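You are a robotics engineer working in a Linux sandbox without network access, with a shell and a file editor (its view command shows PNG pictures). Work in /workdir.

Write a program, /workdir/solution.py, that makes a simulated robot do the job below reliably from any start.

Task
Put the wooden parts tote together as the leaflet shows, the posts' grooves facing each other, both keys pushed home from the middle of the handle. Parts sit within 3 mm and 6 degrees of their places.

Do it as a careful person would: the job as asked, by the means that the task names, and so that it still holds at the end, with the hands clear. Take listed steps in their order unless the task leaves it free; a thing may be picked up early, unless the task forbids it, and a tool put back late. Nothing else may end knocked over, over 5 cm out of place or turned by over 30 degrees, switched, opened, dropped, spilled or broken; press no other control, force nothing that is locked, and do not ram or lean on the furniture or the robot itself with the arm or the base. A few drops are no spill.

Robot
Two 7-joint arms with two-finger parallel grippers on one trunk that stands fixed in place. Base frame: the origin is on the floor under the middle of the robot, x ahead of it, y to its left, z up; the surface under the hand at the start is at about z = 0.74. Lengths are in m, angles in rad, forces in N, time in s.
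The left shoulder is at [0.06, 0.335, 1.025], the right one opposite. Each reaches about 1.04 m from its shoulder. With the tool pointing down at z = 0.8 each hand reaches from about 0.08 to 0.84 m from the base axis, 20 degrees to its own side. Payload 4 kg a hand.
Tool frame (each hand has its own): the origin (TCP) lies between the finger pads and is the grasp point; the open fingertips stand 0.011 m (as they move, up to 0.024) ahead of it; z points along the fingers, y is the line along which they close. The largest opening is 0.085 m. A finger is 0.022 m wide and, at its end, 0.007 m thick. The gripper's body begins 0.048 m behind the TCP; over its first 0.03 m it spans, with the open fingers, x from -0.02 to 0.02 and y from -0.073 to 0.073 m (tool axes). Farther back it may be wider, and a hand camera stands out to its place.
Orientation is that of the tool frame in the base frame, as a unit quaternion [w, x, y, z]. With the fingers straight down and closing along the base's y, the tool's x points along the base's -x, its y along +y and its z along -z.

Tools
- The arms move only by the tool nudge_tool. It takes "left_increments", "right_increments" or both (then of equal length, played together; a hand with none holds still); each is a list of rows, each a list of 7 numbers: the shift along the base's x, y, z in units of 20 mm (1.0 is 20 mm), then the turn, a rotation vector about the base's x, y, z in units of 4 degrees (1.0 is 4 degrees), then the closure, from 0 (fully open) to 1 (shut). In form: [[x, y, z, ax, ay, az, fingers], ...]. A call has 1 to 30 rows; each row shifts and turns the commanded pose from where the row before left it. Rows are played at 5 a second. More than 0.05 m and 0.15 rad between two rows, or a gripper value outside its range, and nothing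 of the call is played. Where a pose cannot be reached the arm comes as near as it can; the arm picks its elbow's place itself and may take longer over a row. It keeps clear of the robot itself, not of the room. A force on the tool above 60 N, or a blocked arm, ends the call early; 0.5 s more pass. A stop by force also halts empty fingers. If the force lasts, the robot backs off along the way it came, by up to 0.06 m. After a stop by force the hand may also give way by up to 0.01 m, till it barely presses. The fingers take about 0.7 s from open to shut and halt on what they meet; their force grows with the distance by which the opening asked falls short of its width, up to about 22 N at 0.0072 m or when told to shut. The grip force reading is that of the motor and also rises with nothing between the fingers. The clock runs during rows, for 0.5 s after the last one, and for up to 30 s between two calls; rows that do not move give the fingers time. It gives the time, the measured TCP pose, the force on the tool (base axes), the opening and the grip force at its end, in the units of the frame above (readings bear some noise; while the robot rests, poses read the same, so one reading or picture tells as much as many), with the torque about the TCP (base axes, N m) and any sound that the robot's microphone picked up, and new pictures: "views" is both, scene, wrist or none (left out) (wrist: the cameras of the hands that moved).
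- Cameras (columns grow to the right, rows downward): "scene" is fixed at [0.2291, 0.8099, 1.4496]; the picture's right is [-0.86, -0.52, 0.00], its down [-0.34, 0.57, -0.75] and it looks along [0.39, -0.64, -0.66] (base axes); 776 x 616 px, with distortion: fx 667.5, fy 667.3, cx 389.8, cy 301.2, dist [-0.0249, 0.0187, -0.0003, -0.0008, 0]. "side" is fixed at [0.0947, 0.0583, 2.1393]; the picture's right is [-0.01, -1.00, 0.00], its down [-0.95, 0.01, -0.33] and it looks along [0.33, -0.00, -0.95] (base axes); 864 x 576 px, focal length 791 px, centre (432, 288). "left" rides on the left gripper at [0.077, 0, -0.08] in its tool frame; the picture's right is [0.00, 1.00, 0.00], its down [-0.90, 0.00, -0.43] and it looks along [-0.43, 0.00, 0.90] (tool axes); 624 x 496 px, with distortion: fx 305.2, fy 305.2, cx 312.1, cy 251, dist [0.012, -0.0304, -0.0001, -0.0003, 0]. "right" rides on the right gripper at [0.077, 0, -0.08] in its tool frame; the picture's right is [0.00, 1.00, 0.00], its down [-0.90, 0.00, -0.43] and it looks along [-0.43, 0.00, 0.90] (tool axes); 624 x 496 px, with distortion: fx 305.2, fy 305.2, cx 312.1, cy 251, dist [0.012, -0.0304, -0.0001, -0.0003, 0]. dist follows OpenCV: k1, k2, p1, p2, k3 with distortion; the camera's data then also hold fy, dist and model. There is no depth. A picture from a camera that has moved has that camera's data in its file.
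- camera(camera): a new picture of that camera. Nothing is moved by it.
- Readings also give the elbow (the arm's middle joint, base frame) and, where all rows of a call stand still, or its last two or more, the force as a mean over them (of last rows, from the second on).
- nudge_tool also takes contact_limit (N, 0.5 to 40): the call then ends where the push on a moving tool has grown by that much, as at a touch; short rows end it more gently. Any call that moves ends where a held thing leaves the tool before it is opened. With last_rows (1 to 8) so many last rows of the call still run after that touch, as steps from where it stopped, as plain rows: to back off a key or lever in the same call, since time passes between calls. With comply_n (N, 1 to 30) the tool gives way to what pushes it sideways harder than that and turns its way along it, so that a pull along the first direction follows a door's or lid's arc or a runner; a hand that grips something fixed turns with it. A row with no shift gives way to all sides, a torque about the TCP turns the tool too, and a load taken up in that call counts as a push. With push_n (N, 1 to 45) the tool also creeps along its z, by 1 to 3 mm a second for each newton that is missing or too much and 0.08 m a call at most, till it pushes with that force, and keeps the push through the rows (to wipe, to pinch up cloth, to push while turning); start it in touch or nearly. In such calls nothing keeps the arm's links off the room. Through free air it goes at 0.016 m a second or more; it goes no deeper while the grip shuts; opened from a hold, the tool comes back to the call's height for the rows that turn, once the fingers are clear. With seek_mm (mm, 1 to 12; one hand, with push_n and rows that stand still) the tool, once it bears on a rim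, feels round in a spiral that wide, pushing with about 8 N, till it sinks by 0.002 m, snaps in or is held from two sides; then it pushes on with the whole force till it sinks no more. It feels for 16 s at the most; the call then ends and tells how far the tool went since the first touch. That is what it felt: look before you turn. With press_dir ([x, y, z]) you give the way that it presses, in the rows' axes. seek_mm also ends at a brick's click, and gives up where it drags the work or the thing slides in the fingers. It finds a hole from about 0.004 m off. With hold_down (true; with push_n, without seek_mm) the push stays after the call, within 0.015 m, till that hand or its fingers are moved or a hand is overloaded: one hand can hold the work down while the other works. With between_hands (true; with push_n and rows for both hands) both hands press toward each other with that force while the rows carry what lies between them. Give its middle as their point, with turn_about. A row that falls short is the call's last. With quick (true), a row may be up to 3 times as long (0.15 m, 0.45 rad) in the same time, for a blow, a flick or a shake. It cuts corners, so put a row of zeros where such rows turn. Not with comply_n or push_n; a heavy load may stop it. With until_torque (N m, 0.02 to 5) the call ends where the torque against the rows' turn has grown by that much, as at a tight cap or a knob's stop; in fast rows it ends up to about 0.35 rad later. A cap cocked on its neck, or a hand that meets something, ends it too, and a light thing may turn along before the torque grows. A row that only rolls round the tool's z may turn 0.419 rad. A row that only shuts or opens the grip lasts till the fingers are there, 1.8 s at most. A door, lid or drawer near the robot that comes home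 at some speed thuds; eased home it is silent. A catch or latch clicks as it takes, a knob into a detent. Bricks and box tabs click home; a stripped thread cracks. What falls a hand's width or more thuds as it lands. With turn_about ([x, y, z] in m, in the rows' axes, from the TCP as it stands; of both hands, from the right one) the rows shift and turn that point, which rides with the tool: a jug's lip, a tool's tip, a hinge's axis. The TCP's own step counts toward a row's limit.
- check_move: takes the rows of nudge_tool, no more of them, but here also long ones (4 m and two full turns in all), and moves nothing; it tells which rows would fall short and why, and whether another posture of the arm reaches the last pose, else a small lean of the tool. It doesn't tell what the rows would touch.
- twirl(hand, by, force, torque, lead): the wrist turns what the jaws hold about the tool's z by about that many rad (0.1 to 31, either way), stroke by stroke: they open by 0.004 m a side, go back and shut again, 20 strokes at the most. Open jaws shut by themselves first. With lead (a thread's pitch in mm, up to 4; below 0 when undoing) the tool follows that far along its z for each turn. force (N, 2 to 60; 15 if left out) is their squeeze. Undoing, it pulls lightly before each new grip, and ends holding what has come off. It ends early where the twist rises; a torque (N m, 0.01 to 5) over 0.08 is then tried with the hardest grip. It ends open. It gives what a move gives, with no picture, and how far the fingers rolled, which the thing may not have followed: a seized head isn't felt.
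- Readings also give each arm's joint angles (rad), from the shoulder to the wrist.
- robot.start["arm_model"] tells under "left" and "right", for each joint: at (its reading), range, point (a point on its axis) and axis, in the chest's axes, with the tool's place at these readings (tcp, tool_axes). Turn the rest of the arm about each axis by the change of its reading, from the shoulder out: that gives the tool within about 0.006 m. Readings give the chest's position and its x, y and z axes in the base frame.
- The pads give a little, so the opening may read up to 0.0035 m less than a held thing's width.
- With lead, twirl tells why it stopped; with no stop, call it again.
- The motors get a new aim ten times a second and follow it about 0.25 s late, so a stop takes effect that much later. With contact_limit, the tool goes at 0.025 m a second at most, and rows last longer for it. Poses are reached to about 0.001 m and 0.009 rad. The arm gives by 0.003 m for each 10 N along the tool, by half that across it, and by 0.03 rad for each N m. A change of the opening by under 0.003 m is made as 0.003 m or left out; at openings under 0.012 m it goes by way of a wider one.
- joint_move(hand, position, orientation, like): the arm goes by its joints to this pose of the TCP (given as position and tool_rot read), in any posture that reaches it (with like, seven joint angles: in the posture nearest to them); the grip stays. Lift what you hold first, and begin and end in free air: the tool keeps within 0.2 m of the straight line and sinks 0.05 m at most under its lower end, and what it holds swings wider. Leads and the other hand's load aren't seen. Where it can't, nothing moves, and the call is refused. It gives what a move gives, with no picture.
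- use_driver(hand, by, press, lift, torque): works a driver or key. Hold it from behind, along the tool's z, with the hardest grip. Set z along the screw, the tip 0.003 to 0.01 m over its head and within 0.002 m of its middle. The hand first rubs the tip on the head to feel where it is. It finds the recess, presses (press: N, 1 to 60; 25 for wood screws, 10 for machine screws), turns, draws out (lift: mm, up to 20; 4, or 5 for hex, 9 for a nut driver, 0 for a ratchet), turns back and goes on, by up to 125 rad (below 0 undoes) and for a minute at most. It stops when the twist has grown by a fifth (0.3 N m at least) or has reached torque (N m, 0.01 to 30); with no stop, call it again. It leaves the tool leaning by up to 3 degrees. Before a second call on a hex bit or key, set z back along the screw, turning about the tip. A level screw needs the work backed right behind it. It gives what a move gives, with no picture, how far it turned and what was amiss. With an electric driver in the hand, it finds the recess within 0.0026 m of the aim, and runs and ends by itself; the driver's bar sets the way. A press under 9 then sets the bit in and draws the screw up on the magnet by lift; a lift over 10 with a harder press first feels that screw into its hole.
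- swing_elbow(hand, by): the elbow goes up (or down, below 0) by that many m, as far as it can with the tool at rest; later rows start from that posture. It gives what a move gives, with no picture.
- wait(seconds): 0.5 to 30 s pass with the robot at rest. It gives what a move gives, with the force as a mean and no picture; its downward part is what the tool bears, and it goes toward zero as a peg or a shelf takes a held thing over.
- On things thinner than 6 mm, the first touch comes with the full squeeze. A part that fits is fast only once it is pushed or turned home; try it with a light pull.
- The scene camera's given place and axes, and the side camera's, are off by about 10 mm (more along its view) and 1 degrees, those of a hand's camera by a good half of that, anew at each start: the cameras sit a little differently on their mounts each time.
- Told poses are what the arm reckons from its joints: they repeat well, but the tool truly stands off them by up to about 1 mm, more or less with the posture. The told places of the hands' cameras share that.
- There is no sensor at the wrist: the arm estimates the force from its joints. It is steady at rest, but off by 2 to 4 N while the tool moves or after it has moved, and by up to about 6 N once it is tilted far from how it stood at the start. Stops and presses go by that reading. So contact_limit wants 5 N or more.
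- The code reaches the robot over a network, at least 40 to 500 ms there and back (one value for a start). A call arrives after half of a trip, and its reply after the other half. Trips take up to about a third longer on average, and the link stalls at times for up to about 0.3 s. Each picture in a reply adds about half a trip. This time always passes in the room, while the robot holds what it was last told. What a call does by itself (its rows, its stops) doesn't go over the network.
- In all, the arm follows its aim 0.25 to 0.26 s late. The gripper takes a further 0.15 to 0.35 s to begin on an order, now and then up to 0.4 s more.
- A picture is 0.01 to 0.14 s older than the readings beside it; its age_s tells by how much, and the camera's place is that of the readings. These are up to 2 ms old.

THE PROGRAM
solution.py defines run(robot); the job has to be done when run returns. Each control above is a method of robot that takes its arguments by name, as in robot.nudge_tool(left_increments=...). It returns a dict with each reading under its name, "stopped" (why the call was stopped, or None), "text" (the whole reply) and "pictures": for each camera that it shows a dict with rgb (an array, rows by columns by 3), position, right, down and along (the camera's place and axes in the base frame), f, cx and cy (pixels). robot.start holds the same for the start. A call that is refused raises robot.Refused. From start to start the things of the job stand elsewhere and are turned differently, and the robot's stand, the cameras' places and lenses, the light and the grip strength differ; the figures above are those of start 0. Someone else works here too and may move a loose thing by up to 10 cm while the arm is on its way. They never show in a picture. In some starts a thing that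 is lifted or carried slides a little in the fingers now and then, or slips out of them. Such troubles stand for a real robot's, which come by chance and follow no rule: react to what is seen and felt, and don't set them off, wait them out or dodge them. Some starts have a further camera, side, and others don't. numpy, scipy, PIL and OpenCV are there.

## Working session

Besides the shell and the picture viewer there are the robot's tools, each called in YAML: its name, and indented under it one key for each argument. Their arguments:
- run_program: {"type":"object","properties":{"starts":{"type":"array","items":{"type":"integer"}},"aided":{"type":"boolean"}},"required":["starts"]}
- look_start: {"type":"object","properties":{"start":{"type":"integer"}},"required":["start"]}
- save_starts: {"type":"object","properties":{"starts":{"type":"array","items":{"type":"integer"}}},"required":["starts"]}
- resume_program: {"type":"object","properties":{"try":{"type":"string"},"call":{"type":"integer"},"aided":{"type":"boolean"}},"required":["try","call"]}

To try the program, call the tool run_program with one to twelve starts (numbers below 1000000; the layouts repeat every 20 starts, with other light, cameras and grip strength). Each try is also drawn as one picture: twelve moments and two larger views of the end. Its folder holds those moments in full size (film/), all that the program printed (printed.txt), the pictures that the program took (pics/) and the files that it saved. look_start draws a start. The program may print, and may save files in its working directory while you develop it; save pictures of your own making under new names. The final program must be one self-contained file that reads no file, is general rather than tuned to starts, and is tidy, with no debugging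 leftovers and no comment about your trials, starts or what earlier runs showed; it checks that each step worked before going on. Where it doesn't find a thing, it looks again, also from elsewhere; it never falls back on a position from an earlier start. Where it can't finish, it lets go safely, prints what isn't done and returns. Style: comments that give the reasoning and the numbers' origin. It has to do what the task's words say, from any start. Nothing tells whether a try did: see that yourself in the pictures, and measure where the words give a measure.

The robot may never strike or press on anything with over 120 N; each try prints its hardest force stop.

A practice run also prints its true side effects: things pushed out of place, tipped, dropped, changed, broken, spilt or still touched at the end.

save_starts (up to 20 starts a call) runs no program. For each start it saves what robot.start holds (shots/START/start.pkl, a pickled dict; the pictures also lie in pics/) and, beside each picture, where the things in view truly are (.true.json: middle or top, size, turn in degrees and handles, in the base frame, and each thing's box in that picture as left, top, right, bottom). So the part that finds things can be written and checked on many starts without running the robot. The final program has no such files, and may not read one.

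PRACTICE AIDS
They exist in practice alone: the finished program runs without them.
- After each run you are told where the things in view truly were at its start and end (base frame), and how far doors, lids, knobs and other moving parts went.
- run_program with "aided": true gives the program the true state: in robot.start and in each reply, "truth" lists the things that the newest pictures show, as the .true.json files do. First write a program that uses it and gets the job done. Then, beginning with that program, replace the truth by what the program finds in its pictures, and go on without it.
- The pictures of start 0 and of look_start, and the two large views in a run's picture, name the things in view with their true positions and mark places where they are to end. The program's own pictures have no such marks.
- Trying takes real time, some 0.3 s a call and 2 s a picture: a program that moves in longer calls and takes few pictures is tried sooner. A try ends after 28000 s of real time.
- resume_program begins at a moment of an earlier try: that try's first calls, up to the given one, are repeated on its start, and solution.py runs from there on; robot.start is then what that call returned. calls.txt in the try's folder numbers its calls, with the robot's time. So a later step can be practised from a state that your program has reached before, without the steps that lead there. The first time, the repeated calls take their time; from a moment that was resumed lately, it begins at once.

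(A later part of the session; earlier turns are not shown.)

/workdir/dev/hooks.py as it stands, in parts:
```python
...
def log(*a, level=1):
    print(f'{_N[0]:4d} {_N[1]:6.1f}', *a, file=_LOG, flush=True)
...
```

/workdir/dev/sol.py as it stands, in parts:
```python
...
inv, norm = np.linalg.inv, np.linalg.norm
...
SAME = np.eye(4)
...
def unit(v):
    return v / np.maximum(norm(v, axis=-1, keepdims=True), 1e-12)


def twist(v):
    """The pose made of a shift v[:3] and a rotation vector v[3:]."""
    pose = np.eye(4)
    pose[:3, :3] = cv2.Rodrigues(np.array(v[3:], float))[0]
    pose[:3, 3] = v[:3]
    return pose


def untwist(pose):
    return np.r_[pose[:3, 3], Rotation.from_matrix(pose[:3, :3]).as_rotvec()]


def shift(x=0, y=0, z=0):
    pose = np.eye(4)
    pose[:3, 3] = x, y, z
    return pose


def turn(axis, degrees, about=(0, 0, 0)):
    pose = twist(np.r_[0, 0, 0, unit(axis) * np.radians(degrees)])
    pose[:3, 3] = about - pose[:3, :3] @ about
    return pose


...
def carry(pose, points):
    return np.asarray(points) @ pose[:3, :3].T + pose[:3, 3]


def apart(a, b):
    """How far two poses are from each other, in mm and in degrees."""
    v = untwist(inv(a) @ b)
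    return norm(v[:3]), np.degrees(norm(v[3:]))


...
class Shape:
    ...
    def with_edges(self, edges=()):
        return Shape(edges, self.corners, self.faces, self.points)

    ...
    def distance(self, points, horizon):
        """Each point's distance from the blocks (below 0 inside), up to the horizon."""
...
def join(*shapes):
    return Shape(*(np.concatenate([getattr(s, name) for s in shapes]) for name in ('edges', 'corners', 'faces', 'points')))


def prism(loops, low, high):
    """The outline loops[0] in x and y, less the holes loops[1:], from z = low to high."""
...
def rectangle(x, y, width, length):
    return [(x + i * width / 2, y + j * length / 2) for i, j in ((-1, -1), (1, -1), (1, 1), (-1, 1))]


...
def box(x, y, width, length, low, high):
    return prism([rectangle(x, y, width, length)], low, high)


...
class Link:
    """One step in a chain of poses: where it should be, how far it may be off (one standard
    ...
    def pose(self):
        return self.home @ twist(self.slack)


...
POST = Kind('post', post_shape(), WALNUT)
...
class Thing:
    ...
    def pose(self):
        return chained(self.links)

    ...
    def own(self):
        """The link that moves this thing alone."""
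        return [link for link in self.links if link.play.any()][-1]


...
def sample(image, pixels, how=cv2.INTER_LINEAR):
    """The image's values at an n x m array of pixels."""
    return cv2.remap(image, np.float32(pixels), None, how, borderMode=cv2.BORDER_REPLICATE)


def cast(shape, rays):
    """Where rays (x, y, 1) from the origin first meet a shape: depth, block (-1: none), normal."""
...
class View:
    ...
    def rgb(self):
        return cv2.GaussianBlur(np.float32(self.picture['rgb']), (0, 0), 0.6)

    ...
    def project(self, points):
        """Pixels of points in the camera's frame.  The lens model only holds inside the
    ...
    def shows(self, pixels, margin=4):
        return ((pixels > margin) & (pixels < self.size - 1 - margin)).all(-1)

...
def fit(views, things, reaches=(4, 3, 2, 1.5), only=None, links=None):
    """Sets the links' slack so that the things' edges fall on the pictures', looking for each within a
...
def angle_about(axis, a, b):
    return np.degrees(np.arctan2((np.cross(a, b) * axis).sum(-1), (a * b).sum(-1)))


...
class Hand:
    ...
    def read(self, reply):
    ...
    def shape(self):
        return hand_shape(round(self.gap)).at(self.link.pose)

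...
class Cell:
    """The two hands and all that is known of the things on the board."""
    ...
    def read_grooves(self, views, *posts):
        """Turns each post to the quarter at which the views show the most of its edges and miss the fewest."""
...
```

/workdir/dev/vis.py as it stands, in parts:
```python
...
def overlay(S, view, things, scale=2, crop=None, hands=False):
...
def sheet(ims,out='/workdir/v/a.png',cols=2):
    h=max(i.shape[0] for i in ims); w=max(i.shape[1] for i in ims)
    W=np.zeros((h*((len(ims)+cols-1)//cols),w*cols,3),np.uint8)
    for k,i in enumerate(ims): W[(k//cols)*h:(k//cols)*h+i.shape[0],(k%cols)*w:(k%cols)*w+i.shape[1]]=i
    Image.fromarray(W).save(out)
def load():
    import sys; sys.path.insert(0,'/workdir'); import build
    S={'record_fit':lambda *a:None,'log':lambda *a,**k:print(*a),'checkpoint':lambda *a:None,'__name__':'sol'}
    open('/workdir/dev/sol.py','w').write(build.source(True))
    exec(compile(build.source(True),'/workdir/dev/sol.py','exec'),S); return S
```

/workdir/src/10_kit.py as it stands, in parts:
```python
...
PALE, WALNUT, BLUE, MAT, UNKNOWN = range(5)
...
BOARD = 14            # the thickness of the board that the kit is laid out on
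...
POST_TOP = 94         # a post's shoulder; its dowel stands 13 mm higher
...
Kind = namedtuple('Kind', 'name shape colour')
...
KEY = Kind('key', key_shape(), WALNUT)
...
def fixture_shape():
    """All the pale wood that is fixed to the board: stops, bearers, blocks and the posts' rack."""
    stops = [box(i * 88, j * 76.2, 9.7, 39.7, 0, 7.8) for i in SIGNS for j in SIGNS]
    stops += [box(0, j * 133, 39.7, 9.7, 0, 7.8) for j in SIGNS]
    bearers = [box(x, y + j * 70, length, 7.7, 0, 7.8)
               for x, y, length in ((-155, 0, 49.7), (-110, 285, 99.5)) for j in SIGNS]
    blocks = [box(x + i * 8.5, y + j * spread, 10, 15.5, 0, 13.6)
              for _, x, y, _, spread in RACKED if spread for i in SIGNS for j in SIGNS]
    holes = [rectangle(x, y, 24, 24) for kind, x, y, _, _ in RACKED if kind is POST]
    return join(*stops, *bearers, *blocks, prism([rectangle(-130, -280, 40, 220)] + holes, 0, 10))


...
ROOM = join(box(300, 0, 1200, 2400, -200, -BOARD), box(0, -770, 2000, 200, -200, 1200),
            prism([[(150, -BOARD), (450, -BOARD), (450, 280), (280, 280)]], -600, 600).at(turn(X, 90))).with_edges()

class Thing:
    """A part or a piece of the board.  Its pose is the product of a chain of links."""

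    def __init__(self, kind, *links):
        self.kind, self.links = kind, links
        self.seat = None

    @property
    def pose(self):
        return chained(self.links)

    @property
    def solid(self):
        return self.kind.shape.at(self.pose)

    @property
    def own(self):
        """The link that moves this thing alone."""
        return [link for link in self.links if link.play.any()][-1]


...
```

```bash
cd /workdir; sed -n '/PLAN/,$p' runs/006_start9/log.txt | cut -c1-260 | head -20; sed -n '/PLAN/,$p' runs/007_start2/log.txt | cut -c1-200 | head -34; ls runs/006_start9 runs/007_start2 | head -40; tail -5 runs/006_start9/calls.txt | cut -c1-600
```

```text
  23   57.0 PLAN post [ 60. 105.] right from [-130. -310.] tool z [ 0.   -0.21 -0.98] at [ 0.  2. 92.]
  24   66.4    play right 1  err [-0.4 -0.8  0.8] 0.32 F [-0.1 -0.6  0.8] gap 42.4 swivel 13 roll -101 
  25   73.0    play right 30  err [-0.8  0.5  0.2] 0.1 F [-2.9  0.5  0.4] gap 42.4 swivel -3 roll 2 
  26   73.0   pick look 61 68 [ 0.09 -0.2   0.01] [0.02 0.08 0.  ] arm [ 0.39  0.26 -0.33]
  27   75.8    play right 9 {'contact_limit': 10} err [0.4 0.7 0. ] 0.2 F [-1.7  1.7 -0.6] gap 42.4 swivel -3 roll 1 
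  28   77.6    play right 1  err [0.4 0.5 0.2] 0.15 F [-1.6  1.8 -0.4] gap 22.1 swivel -3 roll 1 
  29   79.2    play right 5 {'contact_limit': 20} err [ 0.1  0.  -0.2] 0.11 F [-1.9  3.4 -1.1] gap 22.1 swivel -3 roll 2 
  30   80.8 TEXT time_s: 80.8
left_position: [0.4003, 0.4015, 1.0697]
left_tool_rot: [-0.001, 0.708, -0.706, 0.002]
left_contact_force: [-1.0, 0.7, 0.4]
left_moment: [-0.02, -0.2, -0.04]
left_finger_gap: 0.0852
left_finger_force: 0.1
left_joint angles: [-0.133, 0.091, 0.091, 1.688, -0.012, 1.36, 1.792]
left_elbow: [0.097, 0.34, 1.4441]
right_position: [0.3868, -0.2895, 0.9618]
right_tool_rot: [0.0, 0.995, 0.0, -0.
  30   80.8    play right 27  err [-187.6 -412.4   70.1] 89.92 F [-2.4  1.1 -0.9] gap 0.0 swivel -3 roll 4 stopped in row 5 (right hand): the held thing left the tool; the commanded pose is now the measured one
  30   80.8 END real 72 cpu 11
  23   62.1 PLAN post [ 60. 105.] right from [-130. -310.] tool z [-0.21  0.   -0.98] at [ 2.  0. 92.]
  24   71.9    play right 1  err [ 0. -0.  0.] 0.16 F [-1.2 -1.   0.3] gap 41.6 swivel 16 roll -105 
  25   75.9    play right 17  err [-0.3 -0.8  0.3] 0.28 F [0.7 1.2 1.4] gap 41.6 swivel 12 roll -97 
  26   75.9   pick look 26 36 [-0.06  0.35 -0.01] [ 0.01 -0.   -0.02] arm [ 0.13 -0.19  0.35]
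  27   78.8    play right 9 {'contact_limit': 10} err [-0.  -0.1  0.2] 0.19 F [-1.  -0.1  2.2] gap 41.6 swivel 14 roll -95 
  28   80.7    play right 1  err [-0.   0.   0.1] 0.13 F [-0.9 -0.2  2.2] gap 22.0 swivel 14 roll -95 
  29   82.3    play right 5 {'contact_limit': 20} err [-0.2  0.1  0.2] 0.16 F [-0.5 -0.6 -0.1] gap 22.0 swivel 13 roll -96 
  30   88.5    play right 27  err [-0.7  0.7 -0.3] 0.31 F [-1.7 -2.1  1.4] gap 22.0 swivel 1 roll 43 
  31   89.5    play right 2  err [-1.2  0.2 -0.3] 0.1 F [-1.  -0.2  0.5] gap 22.0 swivel 1 roll 44 
  31   89.5   watch 8 doubt [0.18, 0.23] [-124.  207.  170.]
  33   98.3    play left 34  err [-0.3 -1.6 -1.8] 0.15 F [ 0.5  0.1 -2.1] gap 85.1 swivel 23 roll -60 
  34   99.9    raised elbow left 22 swivel 11
  36   99.9   observe 91 109 slide [0. 1.] 0.8 9 grip [-0.    0.09 -0.4 ] [-0.18 -0.75 -0.1 ] base [0.23 0.05]
  37  101.6    play right 2  err [ 0.3 -0.4  0. ] 0.25 F [-0.7 -0.1  1. ] gap 22.0 swivel 1 roll 43 
  39  101.6   observe 93 110 slide [-1.  1.] 0.8 1 grip [-0.36  0.1   0.43] [-0.02  0.29 -0.01] base [0.31 0.07]
  39  101.6   miss [[-0.58, -0.1, -0.62], [-0.59, -0.08, -0.37]]
  40  103.5    play right 3  err [0.  0.5 0.2] 0.29 F [-1.4 -0.6  0.8] gap 22.0 swivel 1 roll 43 
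  40  103.5    poise [[-0.32, -0.11, 0.19], [-0.3, -0.13, 0.17]]
  41  104.7    play right 3  err [ 0.2  0.3 -0.3] 0.29 F [-1.4 -0.7  0.5] gap 22.0 swivel 1 roll 43 
  41  104.7    poise [[-0.5, 0.05, -0.31], [-0.52, 0.08, -0.33]]
  42  105.9    play right 3  err [-0.1  0.4 -0.3] 0.29 F [-1.6 -1.   1.1] gap 22.0 swivel 1 roll 43 
  42  105.9    poise [[0.35, -0.78, -0.34], [0.34, -0.77, -0.31]]
  43  107.2    play right 3  err [ 0.   0.5 -0. ] 0.29 F [-1.3 -0.6  1.7] gap 22.0 swivel 1 roll 43 
  43  107.2    poise [[0.25, -0.88, -0.04], [0.24, -0.87, -0.01]]
  44  108.4    play right 3  err [0.6 0.1 0.4] 0.29 F [-1.1 -0.3  1.7] gap 22.0 swivel 1 roll 44 
  44  108.4    poise [[-0.9, 0.25, 0.39], [-0.93, 0.28, 0.37]]
  45  110.4    play right 7 {'contact_limit': 6} err [-0.1 -0.3 -0.3] 0.23 F [-0.7 -0.3  2.4] gap 22.0 swivel 1 roll 43 
  45  110.4   pressed [[-0.02, 0.65, -0.29], [-0.04, 0.68, -0.35]] [-0.7 -0.3  2.4] None
  47  110.4   observe 84 94 slide [0. 0.] 0.0 0 grip [ 0.05  0.21 -0.15] [ 0.29 -0.27  0.07] base [0.26 0.07]
  47  110.4   seen [[0.13, 0.3, 0.03], [0.1, 0.33, 0.03]]
  48  112.9    play right 6 {'contact_limit': 8} err [ 0.2 -0.3  2.1] 0.18 F [-1.9 -1.1  4.3] gap 22.0 swivel 1 roll 44 
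  48  112.9   home [[-0.16, -0.0, -0.89], [-0.18, 0.03, -0.85]] [-1.9 -1.1  4.3] None
  49  114.1    play right 1  err [ 0.4 -0.2 -0.7] 0.11 F [-1.3  0.   1.5] gap 34.3 swivel 1 roll 44 
  50  115.3    play right 3  err [ 0.2  0.1 -0.3] 0.39 F [-0.7 -0.4 -0.4] gap 34.1 swivel 1 roll 42 
runs/006_start9:
calls.txt
film
film.png
fits.pkl
log.txt
pics
printed.txt
solution.py
state_23.pkl

runs/007_start2:
calls.txt
film
film.png
fits.pkl
log.txt
pics
printed.txt
solution.py
state_109.pkl
state_134.pkl
state_163.pkl
state_193.pkl
state_220.pkl
state_23.pkl
state_251.pkl
state_52.pkl
state_79.pkl
26 73.1 s camera
27 75.8 s nudge_tool
28 77.6 s nudge_tool
29 79.2 s nudge_tool
30 80.8 s nudge_tool
```

```bash
cd /workdir; ls runs/007_start2/pics | head -24 | tr '\n' ' '; ls runs/007_start2/pics/*.png | wc -l; grep -c camera runs/007_start2/calls.txt; cat runs/007_start2/pics/$(ls runs/007_start2/pics | grep json | sed -n 8p) | head -c 700; sed -n 1,8p runs/007_start2/calls.txt
```

```text
000_left.json 000_left.png 000_right.json 000_right.png 000_scene.json 000_scene.png 000_side.json 000_side.png 007_left.json 007_left.png 012_left.json 012_left.png 015_left.json 015_left.png 017_left.json 017_left.png 021_right.json 021_right.png 024_right.json 024_right.png 026_right.json 026_right.png 030_right.json 030_right.png 119
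115
{"position": [0.4834, -0.1243, 0.9796], "right": [-0.38, -0.6627, -0.6453], "down": [-0.9031, 0.4163, 0.1044], "along": [0.1995, 0.6225, -0.7568], "f": 305.2, "cx": 312.1, "cy": 251.0, "fy": 305.2, "dist": [0.012, -0.0304, -0.0001, -0.0003, 0], "model": "radial", "age_s": 0.036}1 2.8 s swing_elbow
2 9.5 s nudge_tool
3 12.5 s nudge_tool
4 15.4 s nudge_tool
5 15.6 s camera
6 22.4 s nudge_tool
7 25.5 s nudge_tool
8 27.3 s swing_elbow
```

```bash
cd /workdir; cat > dev/replay.py <<'E'
"""loads the fits recorded in a run, with their pictures"""
import pickle,zlib,io,glob,os,re,numpy as np,json
from PIL import Image
def pictures(run):
    calls=[int(l.split()[0]) for l in open(f'/workdir/runs/{run}/calls.txt') if l.split()[-1]=='camera']
    files=sorted((f for f in glob.glob(f'/workdir/runs/{run}/pics/*.png') if not os.path.basename(f).startswith('000')),key=lambda f:int(os.path.basename(f).split('_')[0]))
    return dict(zip(calls[len(calls)-len(files):],files))
def fits(S,run,want=None):
    m=pictures(run)
    class U(pickle.Unpickler):
        def persistent_load(s,p):
            if p[0]=='pic':
                n,c=p[1].split('_'); f=m.get(int(n)) or f'/workdir/runs/{run}/pics/000_{c}.png'
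                return dict(p[2],rgb=np.array(Image.open(f).convert('RGB')),file=f)
            if p[0]=='g': return S[p[1].replace('_Job','Job')]
    f=open(f'/workdir/runs/{run}/fits.pkl','rb')
    while True:
        try: n,d=pickle.load(f)
        except EOFError: return
        if want is None or want(n):
            o=U(io.BytesIO(zlib.decompress(d))).load()
            for v in o[0]:
                for k in('rgb','colours'): v.__dict__.pop(k,None)
            yield n,o
E
cd dev; cat > g1.py <<'E'
import vis,replay,numpy as np
S=vis.load(); globals().update({k:v for k,v in S.items() if k[:2]!='__'})
ims=[]
for run,ns in (('007_start2',(26,55,82,112)),('007_start1',(26,56,84,108))):
  for n,(views,things,reaches,only) in replay.fits(S,run,lambda n:any(0<=n-k<=1 for k in ns)):
    fit(views,things)
    v=views[0]
    posts=[t for t in things if t.kind is POST and not t.seat]
    post=min(posts,key=lambda t:norm(t.pose[:2,3]-v.links[0].pose[:2,3]))
    c=v.project(carry(inv(v.pose),carry(post.pose,(0,0,80))))
    x,y=np.clip(c,(90,90),(534,406))
    ims.append(vis.overlay(S,v,things,2,(x-90,y-90,x+90,y+90)))
    print(run,n,post.own.home[:2,3]); Cell.read_grooves(type('o',(),dict(things=things)),views,post)
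vis.sheet(ims,cols=4)
E
python3 g1.py
```

```text
007_start2 26 [-130. -310.]
grooves [  8.  -7. -41.  -7.] -90
007_start2 55 [-130. -250.]
grooves [ 15.  -4. -14. -14.] 0
007_start2 82 [-130. -370.]
grooves [21. 16.  2.  1.] 90
007_start2 112 [-130. -190.]
grooves [ 35. -20.  14.  -1.] -90
007_start1 26 [-130. -310.]
grooves [ 24.   3. -10.   9.] -90
007_start1 56 [-130. -370.]
grooves [24.  7. 16. 34.] 180
007_start1 84 [-130. -250.]
grooves [ 28.  15. -10.  16.] 0
007_start1 108 [-130. -190.]
grooves [51. 38. 21. 37.] -90
```

View /workdir/v/a.png

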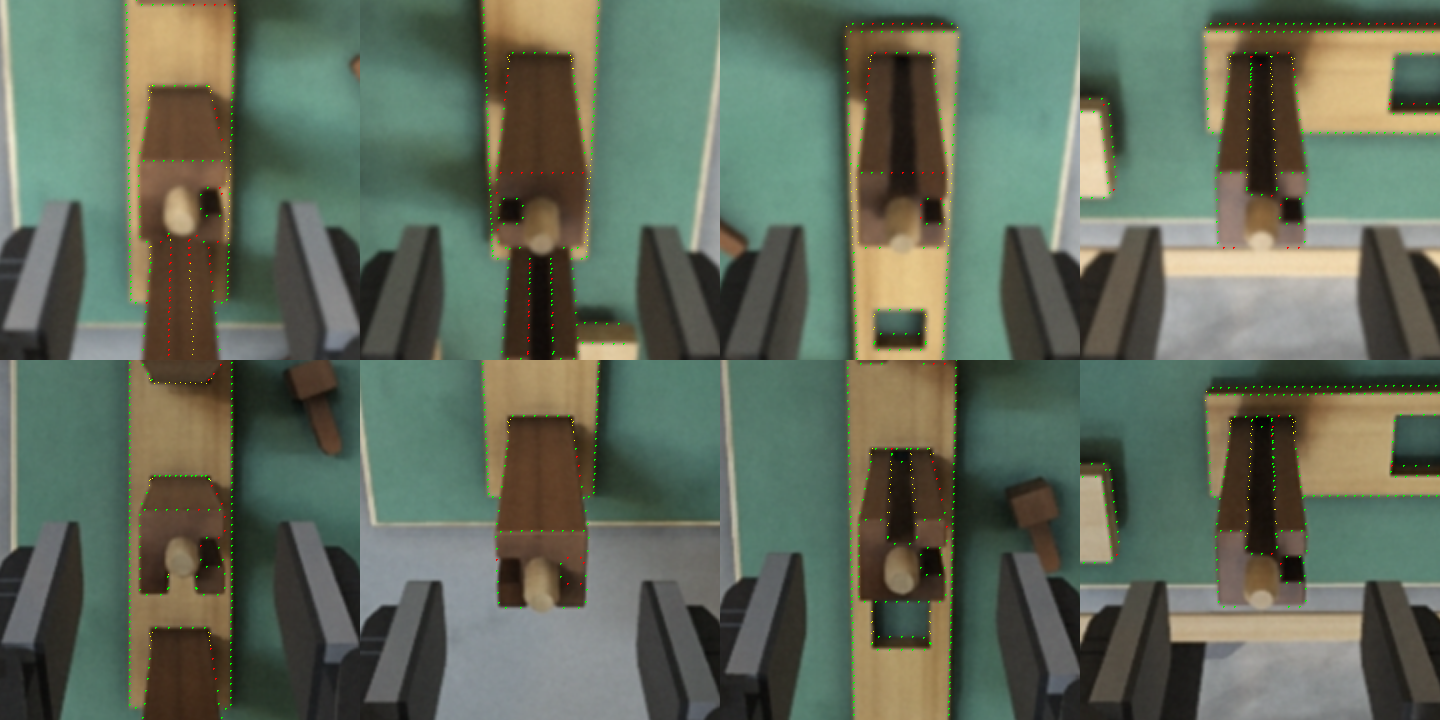

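```bash
cd /workdir; for r in 007_start1 007_start2; do grep -E "PLAN|pressed|home" runs/$r/log.txt | cut -c1-150 | sed 's/; the commanded.*//' | awk '/PLAN/{printf "%s %s\n",$4,$5; next} {print}' | tail -26 | head -22; done; grep -E "contact_limit': 6" runs/007_start2/log.txt | tail -2 | cut -c1-400
```

```text
  46  124.9   pressed [[-0.12, -0.02, -0.82], [-0.11, -0.04, -0.81]] [1.5 0.2 0.2] None
  49  128.2   home [[-0.71, -0.3, -0.11], [-0.71, -0.3, -0.05]] [ 0.  -0.7  3.6] None
post [
  74  175.7   pressed [[-0.2, 0.04, 0.27], [-0.23, 0.06, 0.29]] [ 0.1 -2.1 -1.9] None
  77  179.1   home [[0.63, -0.14, -0.6], [0.6, -0.11, -0.58]] [-1.4 -2.2  0.7] None
post [-60.
  98  228.1   pressed [[0.18, -0.19, -0.23], [0.26, -0.27, -0.33]] [ 1.5 -0.8 -0.1] None
 101  231.5   home [[-0.51, 0.06, -0.06], [-0.46, 0.0, 0.08]] [ 1.4 -2.6  3.3] None
post [
 126  279.6   pressed [[-0.16, 0.62, 0.06], [-0.09, 0.55, -0.08]] [-0.9 -1.9 -1.8] None
 129  283.1   home [[0.15, -0.18, -0.6], [0.16, -0.19, -0.5]] [-0.3 -2.7  3. ] None
long divider
 157  342.4   pressed [[0.29, 0.3, -0.16], [-0.33, 0.3, -0.22]] [-0.8  0.  -1.1] None
 160  345.2   home [[0.53, 0.28, 0.88], [0.24, 0.28, 0.76]] [-2.2  0.8  5.3] None
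end panel
 187  400.1   pressed [[0.5, 0.63, 0.16], [0.6, 0.63, -0.13]] [ 1.9 -0.3 -0.5] None
 190  407.8   home [[0.5, 0.39, -0.01], [-0.03, 0.39, -0.38]] [ 1.2 -1.3  2.4] None
end panel
 214  450.3   pressed [[-1.3, 0.61, 4.22], [-0.56, 0.61, 4.01]] [-0.9 -1.   3.1] None
 225  464.0   pressed [[-0.64, 0.97, 3.49], [-0.21, 0.97, 2.93]] [-0.6 -2.   3.7] None
 236  477.7   pressed [[-0.37, 0.6, 3.91], [-0.44, 0.6, 3.56]] [-1.  -1.   1.6] stopped in row 7 (right hand): the force on the tool changed by as muc
 247  491.2   pressed [[0.24, 0.48, 3.4], [-0.17, 0.48, 2.98]] [-1.7 -2.5  4.1] None
 102  205.2   pressed [[-0.33, 0.36, -0.55], [-0.34, 0.37, -0.51]] [-0.5 -1.1  0.4] None
 105  207.7   home [[0.99, 0.22, -2.17], [0.95, 0.26, -2.26]] [-1.5 -1.8  2.3] None
post [
 127  249.2   pressed [[-0.19, 0.18, -0.88], [-0.14, 0.13, -0.8]] [-1.7 -1.6  1.2] None
 130  251.7   home [[0.36, 0.44, -0.3], [0.41, 0.38, -0.29]] [-2.4 -0.8  5.3] None
long divider
 156  307.4   pressed [[0.02, 0.18, -0.88], [0.2, 0.18, -0.04]] [ 1.3  0.6 -1.8] None
 159  309.4   home [[-0.4, 0.44, 1.3], [-0.4, 0.44, 1.46]] [-0.6  1.7  3.5] None
end panel
 186  359.8   pressed [[-0.53, -0.65, -0.36], [-0.94, -0.65, -0.19]] [-2.  -0.2  1. ] None
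 189  366.6   home [[0.05, -0.76, -0.72], [-0.21, -0.76, -0.49]] [-0.5  0.4  3.9] None
end panel
 213  405.5   pressed [[-0.09, -0.01, 0.37], [0.35, -0.01, 0.37]] [-1.2 -0.3  0.7] None
 216  412.3   home [[-0.38, 0.4, -0.24], [0.05, 0.4, -0.16]] [-0.5  0.8  3.6] None
side panel
 244  461.0   pressed [[0.47, 0.71, -0.0], [-0.79, 0.72, -1.23]] [ 0.   0.1 -0.1] None
 247  467.9   home [[-0.05, -0.99, -0.19], [-0.1, -0.99, 0.18]] [0.9 1.1 2.1] None
side panel
 274  516.9   pressed [[-0.45, 0.43, 1.23], [-0.16, 0.43, 1.89]] [-2.1  0.1  3.1] None
 285  527.7   pressed [[0.68, -0.14, 0.53], [0.0, -0.14, 1.79]] [-1.5 -0.6  1.9] None
 296  538.4   pressed [[-0.19, -0.35, 0.11], [0.44, -0.34, 1.85]] [ 0.9 -0.1  0.9] None
 306  547.7   pressed [[0.12, 0.07, -0.62], [0.56, 0.08, 1.27]] [-0.5 -0.4  1.9] None
 336  575.7    play left 7 {'contact_limit': 6} err [ 0.1 -0.4  0.8] 0.53 F [ 1.4 -0.4  1.3] gap 5.9 swivel -17 roll 47 
 345  583.7    play left 7 {'contact_limit': 6} err [0.2 0.2 0.6] 0.15 F [ 0.4 -0.7  3.3] gap 5.9 swivel -17 roll 49 
```

```bash
cd /workdir; cat > src/25_loose.py <<'E'


def groove_signs(view, things, post):
    """For a post's sides +x, +y, -x and -y: how much the view speaks for a groove (above 0) or against.
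    A groove shows as a dark stripe down the side's middle, and as a notch in the shoulder."""
    spots = np.array([(10.9, 0, z) for z in range(6, 92, 5)] + [(8.2, y, POST_TOP) for y in (-1, -0.3, 0.3, 1)])
    normals = np.where(spots[:, 2:] < POST_TOP, X, Z)
    scene, signs = view.scene(things)[0], np.zeros(4)
    for side in range(4):
        pose = inv(view.pose) @ post.pose @ turn(Z, 90 * side)
        points = carry(pose, spots[:, None] + np.outer((0, 7.3, -7.3), Y))
        pixels = view.project(points)
        depth = cast(scene, (points / points[..., 2:]).reshape(-1, 3))[0].reshape(-1, 3)
        usable = (((depth > points[..., 2] - 1) & view.shows(pixels)).all(1) & (norm(pixels[:, 1] - pixels[:, 2], axis=1) > 9)
                  & ((normals @ pose[:3, :3].T * unit(points[:, 0])).sum(1) < -0.3))
        shade = np.log(sample(view.rgb, pixels).mean(2) + 10)
        # Light that falls off across the side leaves the middle between its flanks; the grain is under 0.1.
        contrast = abs(shade[:, 0] - np.median(shade, axis=1))
        signs[side] = np.clip(contrast / 0.1 - 1, -1, 1)[usable].sum()
    return signs


# ---------------------------------------------------------------- things that lie loose

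STRIDE = 2            # px between the samples of a picture


class Sight:
    """What a view shows beyond the things that are known."""

    def __init__(self, view, things):
        self.view = view
        seen = view.colours[::STRIDE, ::STRIDE]
        rays = view.rays(STRIDE * np.argwhere(np.ones_like(seen))[:, ::-1])
        scene, owners = view.scene(things)
        depth, block, _ = map(np.concatenate, zip(*(cast(scene, some) for some in np.array_split(rays, 16))))
        self.depth, owner = depth.reshape(seen.shape), owners[block].reshape(seen.shape)
        self.behind = carry(view.pose, rays * depth[:, None]).reshape(*seen.shape, 3)
        known = np.array([thing.kind.colour for thing in things] + [UNKNOWN, UNKNOWN])[owner]
        telling = (owner < len(things)) & (view.rgb[::STRIDE, ::STRIDE].max(2) > 30)
        # For each colour of part: 1 where it shows though nothing known has it, and -1 where it doesn't show.
        self.evidence = np.float32([np.where(seen == colour, np.where(known == colour, 0.2, 1), -1) * telling
                                    for colour in (PALE, WALNUT, BLUE)])
        self.smooth = np.array([cv2.GaussianBlur(layer, (0, 0), 0.8) for layer in self.evidence])

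    def blobs(self, colour):
        """Patches of a colour that nothing known accounts for: the point behind each, and its area in mm2."""
        mask = cv2.morphologyEx(np.uint8(self.evidence[colour] == 1), cv2.MORPH_OPEN, np.ones((3, 3), np.uint8))
        count, labels = cv2.connectedComponents(mask)
        areas = (self.depth * STRIDE / self.view.focal[0]) ** 2
        return [(np.median(self.behind[labels == k], axis=0), areas[labels == k].sum()) for k in range(1, count)]


@functools.cache
def skin(kind):
    """500 points spread over a part's surface, their normals times the area that each stands for, and their colours."""
    low, high = kind.shape.corners.min((0, 1)), kind.shape.corners.max((0, 1))
    counts = np.ceil((high - low) / 2).astype(int)
    size = (high - low) / counts
    cells = low + size * (np.argwhere(np.ones(counts)) + 0.5)
    inside = np.pad(kind.shape.distance(cells, 1).reshape(counts) <= 0, 1).astype(int)
    points, normals = [], []
    for k, axis in enumerate(np.eye(3)):
        step = np.diff(inside, axis=k)
        points += list(low + size * (np.argwhere(step) - 0.5 + axis / 2))
        normals += list(np.outer(-step[step != 0], axis) * size.prod() / size[k])
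    chosen = np.random.default_rng(0).permutation(len(points))[:500]
    share, points = len(points) / len(chosen), np.array(points)[chosen]
    dowel = (points[:, 2] > POST_TOP + 2) & (kind is POST)
    return points, np.array(normals)[chosen] * share, np.where(dowel, PALE, kind.colour)


def likeness(kind, sights, poses, every=1):
    """For each pose: the area of the part's outline that the sights bear out, less what they deny; and its whole area."""
    points, normals, colours = (values[::every] for values in skin(kind))
    score, whole = np.zeros((2, len(poses)))
    for sight in sights:
        seen = inv(sight.view.pose) @ poses
        spots = points @ seen[:, :3, :3].swapaxes(1, 2) + seen[:, None, :3, 3]
        areas = -every * ((normals @ seen[:, :3, :3].swapaxes(1, 2)) * unit(spots)).sum(2).clip(None, 0)
        pixels = sight.view.project(spots)
        u, v = np.moveaxis(np.rint(pixels.clip(0, sight.view.size - STRIDE) / STRIDE).astype(int), -1, 0)
        areas *= sight.view.shows(pixels) & (spots[..., 2] < sight.depth[v, u] + 2)
        score += (areas * sight.smooth[colours, v, u]).sum(1)
        whole += areas.sum(1)
    return score, whole


def resting_turns():
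    """Each of a block's six faces downward, the underside first."""
    return [SAME, turn(X, 90), turn(Y, 90), turn(Y, -90), turn(X, -90), turn(X, 180)]


def outline_poses(kind, sights, near):
    """The poses, the best first, at which a part's outline fills a patch near a point.  From many
    first guesses the better ones are shaken ever more gently, and keep what improves them."""
    random = np.random.default_rng(0)
    middle = kind.shape.corners.mean((0, 1))
    length = np.ptp(kind.shape.corners, axis=(0, 1)).max()
    guesses = [turn(Z, yaw) @ rest for rest in resting_turns() for yaw in range(0, 360, 15)]
    guesses += [twist(np.r_[0, 0, 0, v]) for v in Rotation.random(100, random).as_rotvec()]
    poses = np.array([shift(*near + 8 * Z) @ guess for guess in guesses])
    for spread, tries, keep in zip(np.geomspace(0.2, 0.006, 20), itertools.cycle([24]), np.geomspace(160, 10, 20).astype(int)):
        moves = random.normal(size=(len(poses), tries, 6)) * spread * (length, length, length / 2, 1, 1, 1.5)
        moves *= random.random(moves.shape) < 0.6
        moves[:, 0] = 0
        shaken = np.repeat(poses[:, None], tries, 1)
        shaken[..., :3, :3] = Rotation.from_rotvec(moves[..., 3:].reshape(-1, 3)).as_matrix().reshape(-1, tries, 3, 3) @ shaken[..., :3, :3]
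        shaken[..., :3, 3] += moves[..., :3]
        scores = np.array([likeness(kind, sights, some @ shift(*-middle), 4 if keep > 40 else 1)[0] for some in shaken])
        best = np.argsort(-scores.max(1))[:keep]
        poses = shaken[best, scores[best].argmax(1)]
    return list(poses @ shift(*-middle))
E
python3 - <<'E'
p='/workdir/src/10_kit.py'; s=open(p).read()
s=s.replace('''    return join(*stops, *bearers, *blocks, prism([rectangle(-130, -280, 40, 220)] + holes, 0, 10))''','''    rim = box(-23.6, 0, 349, 820, -BOARD, -0.5).with_edges()
    return join(rim, *stops, *bearers, *blocks, prism([rectangle(-130, -280, 40, 220)] + holes, 0, 10))''')
s=s.replace('"""All the pale wood that is fixed to the board: stops, bearers, blocks and the posts\' rack."""','"""The board and the pale wood that is fixed to it: stops, bearers, blocks and the posts\' rack."""')
open(p,'w').write(s)
E
cd dev; cat > g2.py <<'E'
import vis,replay,numpy as np
S=vis.load(); globals().update({k:v for k,v in S.items() if k[:2]!='__'})
TRUE={-190:-90,-250:0,-310:-90,-370:180}
def rd(views,things,post):
    s=sum(groove_signs(v,things,post) for v in views); m=s+np.roll(s,-1); q=m.argmax()
    yaw=np.degrees(untwist(post.own.home)[5])+90*q
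    print('   ',post.own.home[1,3],s.round(1),'margin',round(np.sort(m)[-1]-np.sort(m)[-2],1),'OK' if round(yaw-TRUE[round(post.own.home[1,3])])%360==0 else 'WRONG')
for run,ns in (('007_start2',(26,55,82,112)),('007_start1',(26,56,84,108)),('006_start9',(26,))):
  for n,(views,things,reaches,only) in replay.fits(S,run,lambda n:n==23 or any(0<=n-k<=1 for k in ns)):
    if n==23 and len(views)<3: continue
    fit(views,things,reaches)
    posts=[t for t in things if t.kind is POST and not t.seat]
    if n>23: posts=[min(posts,key=lambda t:norm(t.pose[:2,3]-views[0].links[0].pose[:2,3]))]
    else: print(run)
    for p in posts: rd(views,things,p)
E
python3 g2.py
```

```text
007_start2
    -190.0 [ 32.  -26.7  -7.7  22.3] margin 39.7 OK
    -250.0 [ 16.6   8.   -5.5 -17. ] margin 22.2 OK
    -310.0 [ 29. -42.  -8.   4.] margin 37.0 OK
    -370.0 [-20.6 -27.9   1.7   4. ] margin 22.3 OK
    -310.0 [ 0.  4. -6. -4.] margin 6.0 OK
    -250.0 [  4.    0.   -4.  -12.7] margin 8.0 OK
    -370.0 [ 0.   4.  21.  -2.9] margin 6.9 OK
    -190.0 [ 4.  20.9 -4.   0. ] margin 8.0 OK
007_start1
    -190.0 [ 46.  -53.9  -4.   41.7] margin 50.0 OK
    -250.0 [ 46.   18.   -3.9 -20.4] margin 38.4 OK
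    -310.0 [32.  -7.1 -4.  21. ] margin 28.1 OK
    -370.0 [-16.4  -9.3   0.    4. ] margin 13.3 OK
    -310.0 [ 4.   4.  -3.2 -4. ] margin 7.2 OK
    -370.0 [  0.   -4.  -17.1   4. ] margin 8.0 OK
    -250.0 [ 4.  5. -4.  0.] margin 5.0 OK
    -190.0 [ 4. 21. -4.  0.] margin 8.0 OK
006_start9
    -190.0 [ 30.  -64.6 -11.3  18. ] margin 41.3 OK
    -250.0 [  9.   15.   -6.5 -20.8] margin 15.5 OK
    -310.0 [ 12.  -29.7 -10.    4. ] margin 22.0 OK
    -370.0 [ -5.6 -23.8   4.7   4. ] margin 10.3 OK
    -310.0 [ 4. 21. -4.  0.] margin 8.0 OK
```

```bash
cd /workdir; cat >> src/25_loose.py <<'E'


def locate(kind, views, things, near, anchor):
    """A part of a kind that lies near a point, as a Thing on the anchor link, or None.  Its outline
    gives a few poses; each is fitted to the edges, and judged by outline and edges together."""
    sights = [Sight(view, things) for view in views]
    tried, best = [], (0, None)
    for pose in outline_poses(kind, sights, near):
        if not any(length < 3 and degrees < 8 for length, degrees in (apart(pose, other) for other in tried)):
            tried.append(pose)
            part = Thing(kind, anchor, Link(inv(anchor.pose) @ pose, LOOSE_PLAY))
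            if kind is POST:
                part.read_grooves(views, things + [part])
            found, expected = fit(views, things + [part], (5, 4, 3, 2, 2, 1.5), only=part)[part]
            (score,), (whole,) = likeness(kind, sights, part.pose[None])
            #DEV log('    candidate', (inv(anchor.pose) @ part.pose)[:3, 3].round(1), 'up', part.pose[2, :3].round(2), 'yaw', round(angle_about(Z, X, part.pose[:3, 0] * (1, 1, 0))), 'edges', round(found), round(expected), 'outline', round(score), round(whole), level=2)
            if found > 0.55 * expected > 10 and score > 0.35 * whole:
                best = max(best, (score * found / expected, part), key=lambda entry: entry[0])
    return best[1]
E
python3 - <<'E'
p='/workdir/src/25_loose.py'; s=open(p).read()
s=s.replace('''STRIDE = 2            # px between the samples of a picture
''','''STRIDE = 2                            # px between the samples of a picture
LOOSE_PLAY = (3, 3, 3, 4, 4, 4)       # how well an outline gives a pose
''')
s=s.replace('''                part.read_grooves(views, things + [part])''','''                read_grooves(views, things + [part], part)''')
s=s.replace('''

# ---------------------------------------------------------------- things that lie loose''','''

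def read_grooves(views, things, post):
    """Turns a post's model to the quarter that all views of it so far speak for.  Returns whether it had to."""
    signs = post.grooves + sum(groove_signs(view, things, post) for view in views)
    quarter = np.argmax(signs + np.roll(signs, -1))
    post.grooves = np.roll(signs, -quarter)
    #DEV log('  grooves', post.grooves.round(), quarter, level=2)
    if quarter:
        post.own.home, post.own.slack = post.own.pose @ turn(Z, 90 * quarter), np.zeros(6)
    return bool(quarter)


# ---------------------------------------------------------------- things that lie loose''')
open(p,'w').write(s)
p='/workdir/src/10_kit.py'; s=open(p).read()
s=s.replace('''        self.seat = None

    @property
    def pose''','''        self.seat = None
        self.grooves = np.zeros(4)

    @property
    def pose''')
s=s.replace('''

class Thing:''','''SURROUNDINGS = Kind('room', ROOM, UNKNOWN)


class Thing:''')
open(p,'w').write(s)
E
cd dev; cat > g3.py <<'E'
import vis,replay,numpy as np,time,starts
S=vis.load(); globals().update({k:v for k,v in S.items() if k[:2]!='__'})
ims=[]
for run,st in (('007_start2',2),('007_start1',1),('006_start9',9)):
  for n,(views,things,reaches,only) in replay.fits(S,run,lambda n:n==23):
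    if len(views)<3: continue
    fit(views,things,reaches); kit=things[0].links[0]
    things=things+[Thing(SURROUNDINGS,kit)]
    print(run,[(np.round(np.array(k['centre'])*1000-kit.pose[:3,3]),k.get('turn_deg',k)) for k in starts.load(st)[2]])
    t=time.time(); bl=[]
    for v in views:
        b=[(p,a) for p,a in Sight(v,things).blobs(WALNUT)]
        print('  ',[(*(p-kit.pose[:3,3]).round(),round(a)) for p,a in b if a>60]); bl+=b
    print(time.time()-t)
    for k in starts.load(st)[2]:
        c=np.array(k['centre'])*1000; t=time.time()
        vs=[v for v in views if v.shows(v.project(carry(inv(v.pose),c)),20) and carry(inv(v.pose),c)[2]>0]
        part=locate(KEY,vs,things,c+(5,-4,-8),kit); print(len(vs),'views',time.time()-t, part and (carry(part.pose,(0,6.3,7.9))-c).round(1))
        if part:
          for v in vs[-4:]:
            x,y=np.clip(v.project(carry(inv(v.pose),c)),(30,30),(590,460)); ims.append(vis.overlay(S,v,things+[part],3,(x-30,y-30,x+30,y+30)))
vis.sheet(ims,cols=8)
E
python3 g3.py 2>&1 | sed 's/np.float64//g' | cut -c1-330
```

```text
007_start2 [(array([ -48., -301.,    8.]), {'name': 'handle key', 'centre': [0.517, -0.332, 0.762], 'size': [0.038, 0.016, 0.016], 'yaw': 137.0, 'tilt': 0, 'foot_top_z': [0.754, 0.77], 'box': [474, 226, 485, 244]}), (array([ -80., -438.,   -6.]), {'name': 'handle key', 'centre': [0.485, -0.469, 0.748], 'size': [0.038, 0.016, 0.0
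   [((-49.0), (105.0), (8.0), 132), ((71.0), (102.0), (9.0), 156)]
   [((-58.0), (94.0), (7.0), 226), ((69.0), (94.0), (9.0), 131), ((167.0), (-124.0), (25.0), 161), ((186.0), (-143.0), (68.0), 488)]
   [((-59.0), (-107.0), (4.0), 349), ((65.0), (116.0), (9.0), 79), ((454672.0), (1279435.0), (-118341.0), 28771718688), ((195.0), (590.0), (75.0), 1377), ((-62.0), (116.0), (9.0), 67), ((238.0), (1054.0), (-14.0), 480)]
   [((-40.0), (-313.0), (0.0), 265), ((-86.0), (-446.0), (-14.0), 498)]
   [((53.0), (-107.0), (4.0), 61), ((-49.0), (-310.0), (0.0), 375), ((-65.0), (116.0), (7.0), 284), ((-90.0), (-451.0), (-14.0), 570)]
   [((-70.0), (-430.0), (-14.0), 73), ((-42.0), (-305.0), (0.0), 352), ((170.0), (-233.0), (31.0), 501), ((188.0), (-180.0), (72.0), 257), ((-58.0), (116.0), (11.0), 89)]
   [((-50.0), (-106.0), (4.0), 289), ((-54.0), (116.0), (9.0), 271), ((-39.0), (-315.0), (0.0), 437), ((71.0), (-107.0), (8.0), 201), ((71.0), (112.0), (10.0), 156), ((166.0), (-155.0), (22.0), 261), ((184.0), (-163.0), (64.0), 442), ((232.0), (-33.0), (173.0), 61)]
2.6016995906829834
    candidate [ -44.  -306.3   12.2] up [ 0.09 -0.25 -0.96] yaw -136 edges 50 75 outline 635 2015
    candidate [ -44.  -306.2   11.3] up [ 0.08 -0.21 -0.97] yaw -135 edges 46 69 outline 657 1994
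    candidate [ -50.6 -306.7   -1.7] up [ 0.61  0.79 -0.05] yaw 147 edges 20 48 outline 535 1371
    candidate [ -47.6 -311.2    6.5] up [-0.94 -0.33  0.05] yaw -45 edges 42 69 outline 554 1958
    candidate [ -40.1 -302.1    5.5] up [ 0.98 -0.14  0.15] yaw 94 edges 59 77 outline 593 2013
    candidate [ -50.1 -306.4   -0.9] up [0.57 0.8  0.16] yaw 171 edges 18 58 outline 428 1608
    candidate [ -53.9 -305.3   -1.3] up [ 0.72  0.66 -0.23] yaw 126 edges 22 57 outline 584 1349
    candidate [ -48.6 -310.5    6.9] up [-0.99 -0.17  0.01] yaw -48 edges 50 78 outline 552 2007
5 views 5.598594903945923 None
    candidate [ -86.  -442.2    1.5] up [-0.07 -0.03 -1.  ] yaw 139 edges 21 26 outline 630 1087
    candidate [-8.770e+01 -4.414e+02  1.000e-01] up [-0.41 -0.05 -0.91] yaw 138 edges 21 26 outline 658 985
    candidate [ -86.2 -441.4   -1.6] up [-0.43 -0.23 -0.87] yaw 138 edges 19 30 outline 644 968
    candidate [ -90.3 -437.    -3. ] up [-0.91 -0.02 -0.42] yaw 134 edges 18 33 outline 581 1161
    candidate [ -90.5 -439.3   -8.3] up [-0.99  0.12 -0.02] yaw 51 edges 24 31 outline 627 1110
    candidate [ -87.3 -441.6    0.5] up [-0.27 -0.01 -0.96] yaw 139 edges 22 33 outline 637 993
    candidate [ -90.5 -437.6   -4.9] up [-0.95  0.03 -0.3 ] yaw 127 edges 22 32 outline 588 1158
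    candidate [ -86.6 -442.5   -2.5] up [-0.46 -0.22 -0.86] yaw 139 edges 18 30 outline 640 962
    candidate [ -89.  -442.8   -7.6] up [-0.75 -0.13 -0.65] yaw 138 edges 21 35 outline 601 1030
3 views 3.5016417503356934 [-2.  -0.7 -1.1]
007_start1 [(array([ -75., -271.,    8.]), {'name': 'handle key', 'centre': [0.54, -0.251, 0.762], 'size': [0.038, 0.016, 0.016], 'yaw': -70.0, 'tilt': 0, 'foot_top_z': [0.754, 0.77], 'box': [371, 219, 381, 233]}), (array([ -29., -375.,    8.]), {'name': 'handle key', 'centre': [0.586, -0.355, 0.762], 'size': [0.038, 0.016, 0.01
   [((-49.0), (102.0), (11.0), 87), ((166.0), (20.0), (22.0), 140), ((376.0), (988.0), (-14.0), 1195), ((470.0), (1117.0), (-15.0), 938)]
   [((161.0), (-82.0), (10.0), 288), ((181.0), (-90.0), (57.0), 510)]
   []
   [((174.0), (46.0), (40.0), 260), ((163.0), (16.0), (16.0), 86), ((480864.0), (1282702.0), (-123142.0), 32679515317), ((258.0), (784.0), (28.0), 1455), ((273.0), (1033.0), (-14.0), 1033), ((228.0), (1046.0), (-15.0), 576), ((221.0), (1148.0), (-15.0), 214715229)]
   [((-75.0), (-273.0), (0.0), 258), ((-39.0), (-385.0), (0.0), 215), ((-19.0), (-381.0), (0.0), 99)]
   [((61.0), (-94.0), (11.0), 93), ((-61.0), (116.0), (11.0), 67), ((-115.0), (-207.0), (10.0), 99), ((-86.0), (-259.0), (0.0), 221), ((-1128381.0), (963698.0), (-51423.0), 1760657129), ((-117.0), (-270.0), (10.0), 93)]
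   [((-37.0), (-374.0), (0.0), 468), ((-78.0), (-261.0), (0.0), 362), ((-116.0), (-264.0), (10.0), 112), ((198.0), (427.0), (94.0), 83)]
   [((-151.0), (109.0), (15.0), 65), ((-70.0), (-277.0), (0.0), 218), ((-52.0), (116.0), (10.0), 243), ((71.0), (-106.0), (10.0), 128), ((71.0), (111.0), (9.0), 151), ((161.0), (-115.0), (12.0), 1030), ((165.0), (16.0), (21.0), 165), ((181.0), (-112.0), (56.0), 1020)]
2.9131898880004883
    candidate [ -82.6 -269.3    0. ] up [-0.33  0.91  0.26] yaw 53 edges 19 43 outline 361 1113
    candidate [ -86.7 -267.3   -0.5] up [-0.29  0.95 -0.09] yaw 79 edges 13 39 outline 349 831
    candidate [ -85.2 -265.6   -0.6] up [-0.27  0.96  0.01] yaw 66 edges 14 41 outline 466 916
    candidate [ -84.1 -264.2   -0.4] up [-0.25  0.97  0.06] yaw 57 edges 13 43 outline 501 987
    candidate [ -76.4 -260.6   -2.5] up [0.13 0.98 0.15] yaw -4 edges 7 34 outline 539 936
    candidate [ -81.8 -263.5    1.3] up [-0.12  0.98  0.13] yaw 40 edges 17 53 outline 487 1194
    candidate [ -74.  -262.2   -1.5] up [0.25 0.95 0.18] yaw -12 edges 10 44 outline 525 1048
    candidate [ -70.8 -264.2    7.2] up [-0.98 -0.16  0.08] yaw 127 edges 49 72 outline 488 1521
    candidate [ -72.1 -261.5    2.6] up [ 0.23  0.97 -0.08] yaw -24 edges 14 46 outline 433 1289
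    candidate [ -72.7 -265.4   -1.2] up [0.25 0.96 0.16] yaw -33 edges 12 42 outline 524 1004
5 views 5.394866704940796 None
    candidate [ -38.8 -372.4   -1.2] up [-0.17  0.87  0.47] yaw 40 edges 5 10 outline 168 329
    candidate [-4.340e+01 -3.738e+02 -1.000e-01] up [-0.31  0.84  0.44] yaw 46 edges 5 9 outline 195 321
    candidate [ -35.3 -371.8    4.8] up [-0.7   0.57 -0.43] yaw 94 edges 6 10 outline 116 376
    candidate [-3.840e+01 -3.694e+02 -3.000e-01] up [0.01 0.88 0.48] yaw 36 edges 8 14 outline 164 377
    candidate [ -34.8 -381.5   -5.4] up [ 0.04 -0.05  1.  ] yaw -92 edges 10 11 outline 166 448
    candidate [ -32.7 -380.8    5.9] up [ 0.54  0.51 -0.67] yaw 177 edges 3 8 outline 163 343
    candidate [ -32.8 -386.3    1.2] up [ 0.98 -0.17 -0.12] yaw 41 edges 6 11 outline 173 435
2 views 2.0816421508789062 None
006_start9 [(array([ -29., -315.,    8.]), {'name': 'handle key', 'centre': [0.486, -0.295, 0.762], 'size': [0.038, 0.016, 0.016], 'yaw': 0.0, 'tilt': 0, 'foot_top_z': [0.754, 0.77], 'box': [277, 224, 296, 239]}), (array([ -29., -375.,    8.]), {'name': 'handle key', 'centre': [0.486, -0.355, 0.762], 'size': [0.038, 0.016, 0.016
   []
   [((-59.0), (-116.0), (10.0), 62), ((-71.0), (-112.0), (9.0), 91), ((-70.0), (105.0), (4.0), 141)]
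   []
   [((-60.0), (94.0), (10.0), 110), ((71.0), (100.0), (9.0), 67), ((172.0), (-188.0), (36.0), 88), ((189.0), (-140.0), (73.0), 253)]
   [((-35.0), (-318.0), (0.0), 307), ((-38.0), (-382.0), (0.0), 228)]
   [((60.0), (-109.0), (4.0), 86), ((-20.0), (-318.0), (0.0), 138), ((-37.0), (-382.0), (0.0), 372), ((-40.0), (-322.0), (0.0), 208)]
   [((-34.0), (-375.0), (0.0), 404), ((-35.0), (-314.0), (0.0), 349), ((174.0), (-238.0), (39.0), 758), ((191.0), (-201.0), (78.0), 295), ((-58.0), (-94.0), (10.0), 119)]
   [((-56.0), (116.0), (10.0), 183), ((-31.0), (-323.0), (0.0), 455), ((168.0), (-162.0), (26.0), 100), ((169.0), (-79.0), (28.0), 99), ((187.0), (-178.0), (69.0), 442)]
2.695669651031494
    candidate [ -40.7 -312.    -1.6] up [0.09 0.97 0.23] yaw 39 edges 15 37 outline 525 1339
    candidate [ -32.  -313.2    0.7] up [ 0.38  0.9  -0.21] yaw -53 edges 17 36 outline 473 1050
    candidate [ -34.8 -310.8    1.3] up [-0.78 -0.01  0.63] yaw -95 edges 54 79 outline 471 1948
    candidate [-3.560e+01 -3.154e+02  3.000e-01] up [ 0.12 -0.03  0.99] yaw -90 edges 67 73 outline 446 2148
    candidate [ -45.5 -317.3   -3.5] up [-0.14  0.98 -0.12] yaw 108 edges 10 32 outline 442 677
    candidate [ -39.  -310.6   -1.7] up [0.21 0.95 0.22] yaw 37 edges 19 40 outline 453 1297
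    candidate [ -42.5 -311.3   -3.1] up [0.06 0.99 0.12] yaw 19 edges 8 28 outline 348 739
5 views 5.536916732788086 None
    candidate [ -48.2 -374.5    1.6] up [-0.15  0.99 -0.01] yaw 88 edges 28 40 outline 260 1033
    candidate [ -45.8 -369.5    2.9] up [-0.05  1.   -0.01] yaw 58 edges 21 42 outline 241 1171
    candidate [ -32.5 -371.9    2.2] up [ 0.41  0.9  -0.14] yaw -52 edges 14 31 outline 437 974
    candidate [ -48.1 -375.3    1.7] up [-0.17  0.99 -0.03] yaw 92 edges 26 41 outline 297 1033
    candidate [ -42.4 -370.7   -1.7] up [-0.    0.98  0.17] yaw 50 edges 12 29 outline 436 945
    candidate [ -46.6 -378.4    3.9] up [-0.22  0.97 -0.11] yaw 112 edges 14 34 outline 343 1073
    candidate [ -33.1 -372.2    4.6] up [ 0.27  0.91 -0.32] yaw -68 edges 18 34 outline 423 1156
    candidate [-4.300e+01 -3.687e+02  1.000e-01] up [-0.02  1.    0.06] yaw 18 edges 15 37 outline 330 1009
    candidate [-4.460e+01 -3.811e+02  1.000e-01] up [-0.34  0.93 -0.13] yaw 127 edges 14 29 outline 419 735
    candidate [ -32.8 -373.9    4.8] up [ 0.19  0.9  -0.39] yaw -86 edges 18 33 outline 400 1118
4 views 4.547368764877319 [-13.4   1.   -0.6]
```

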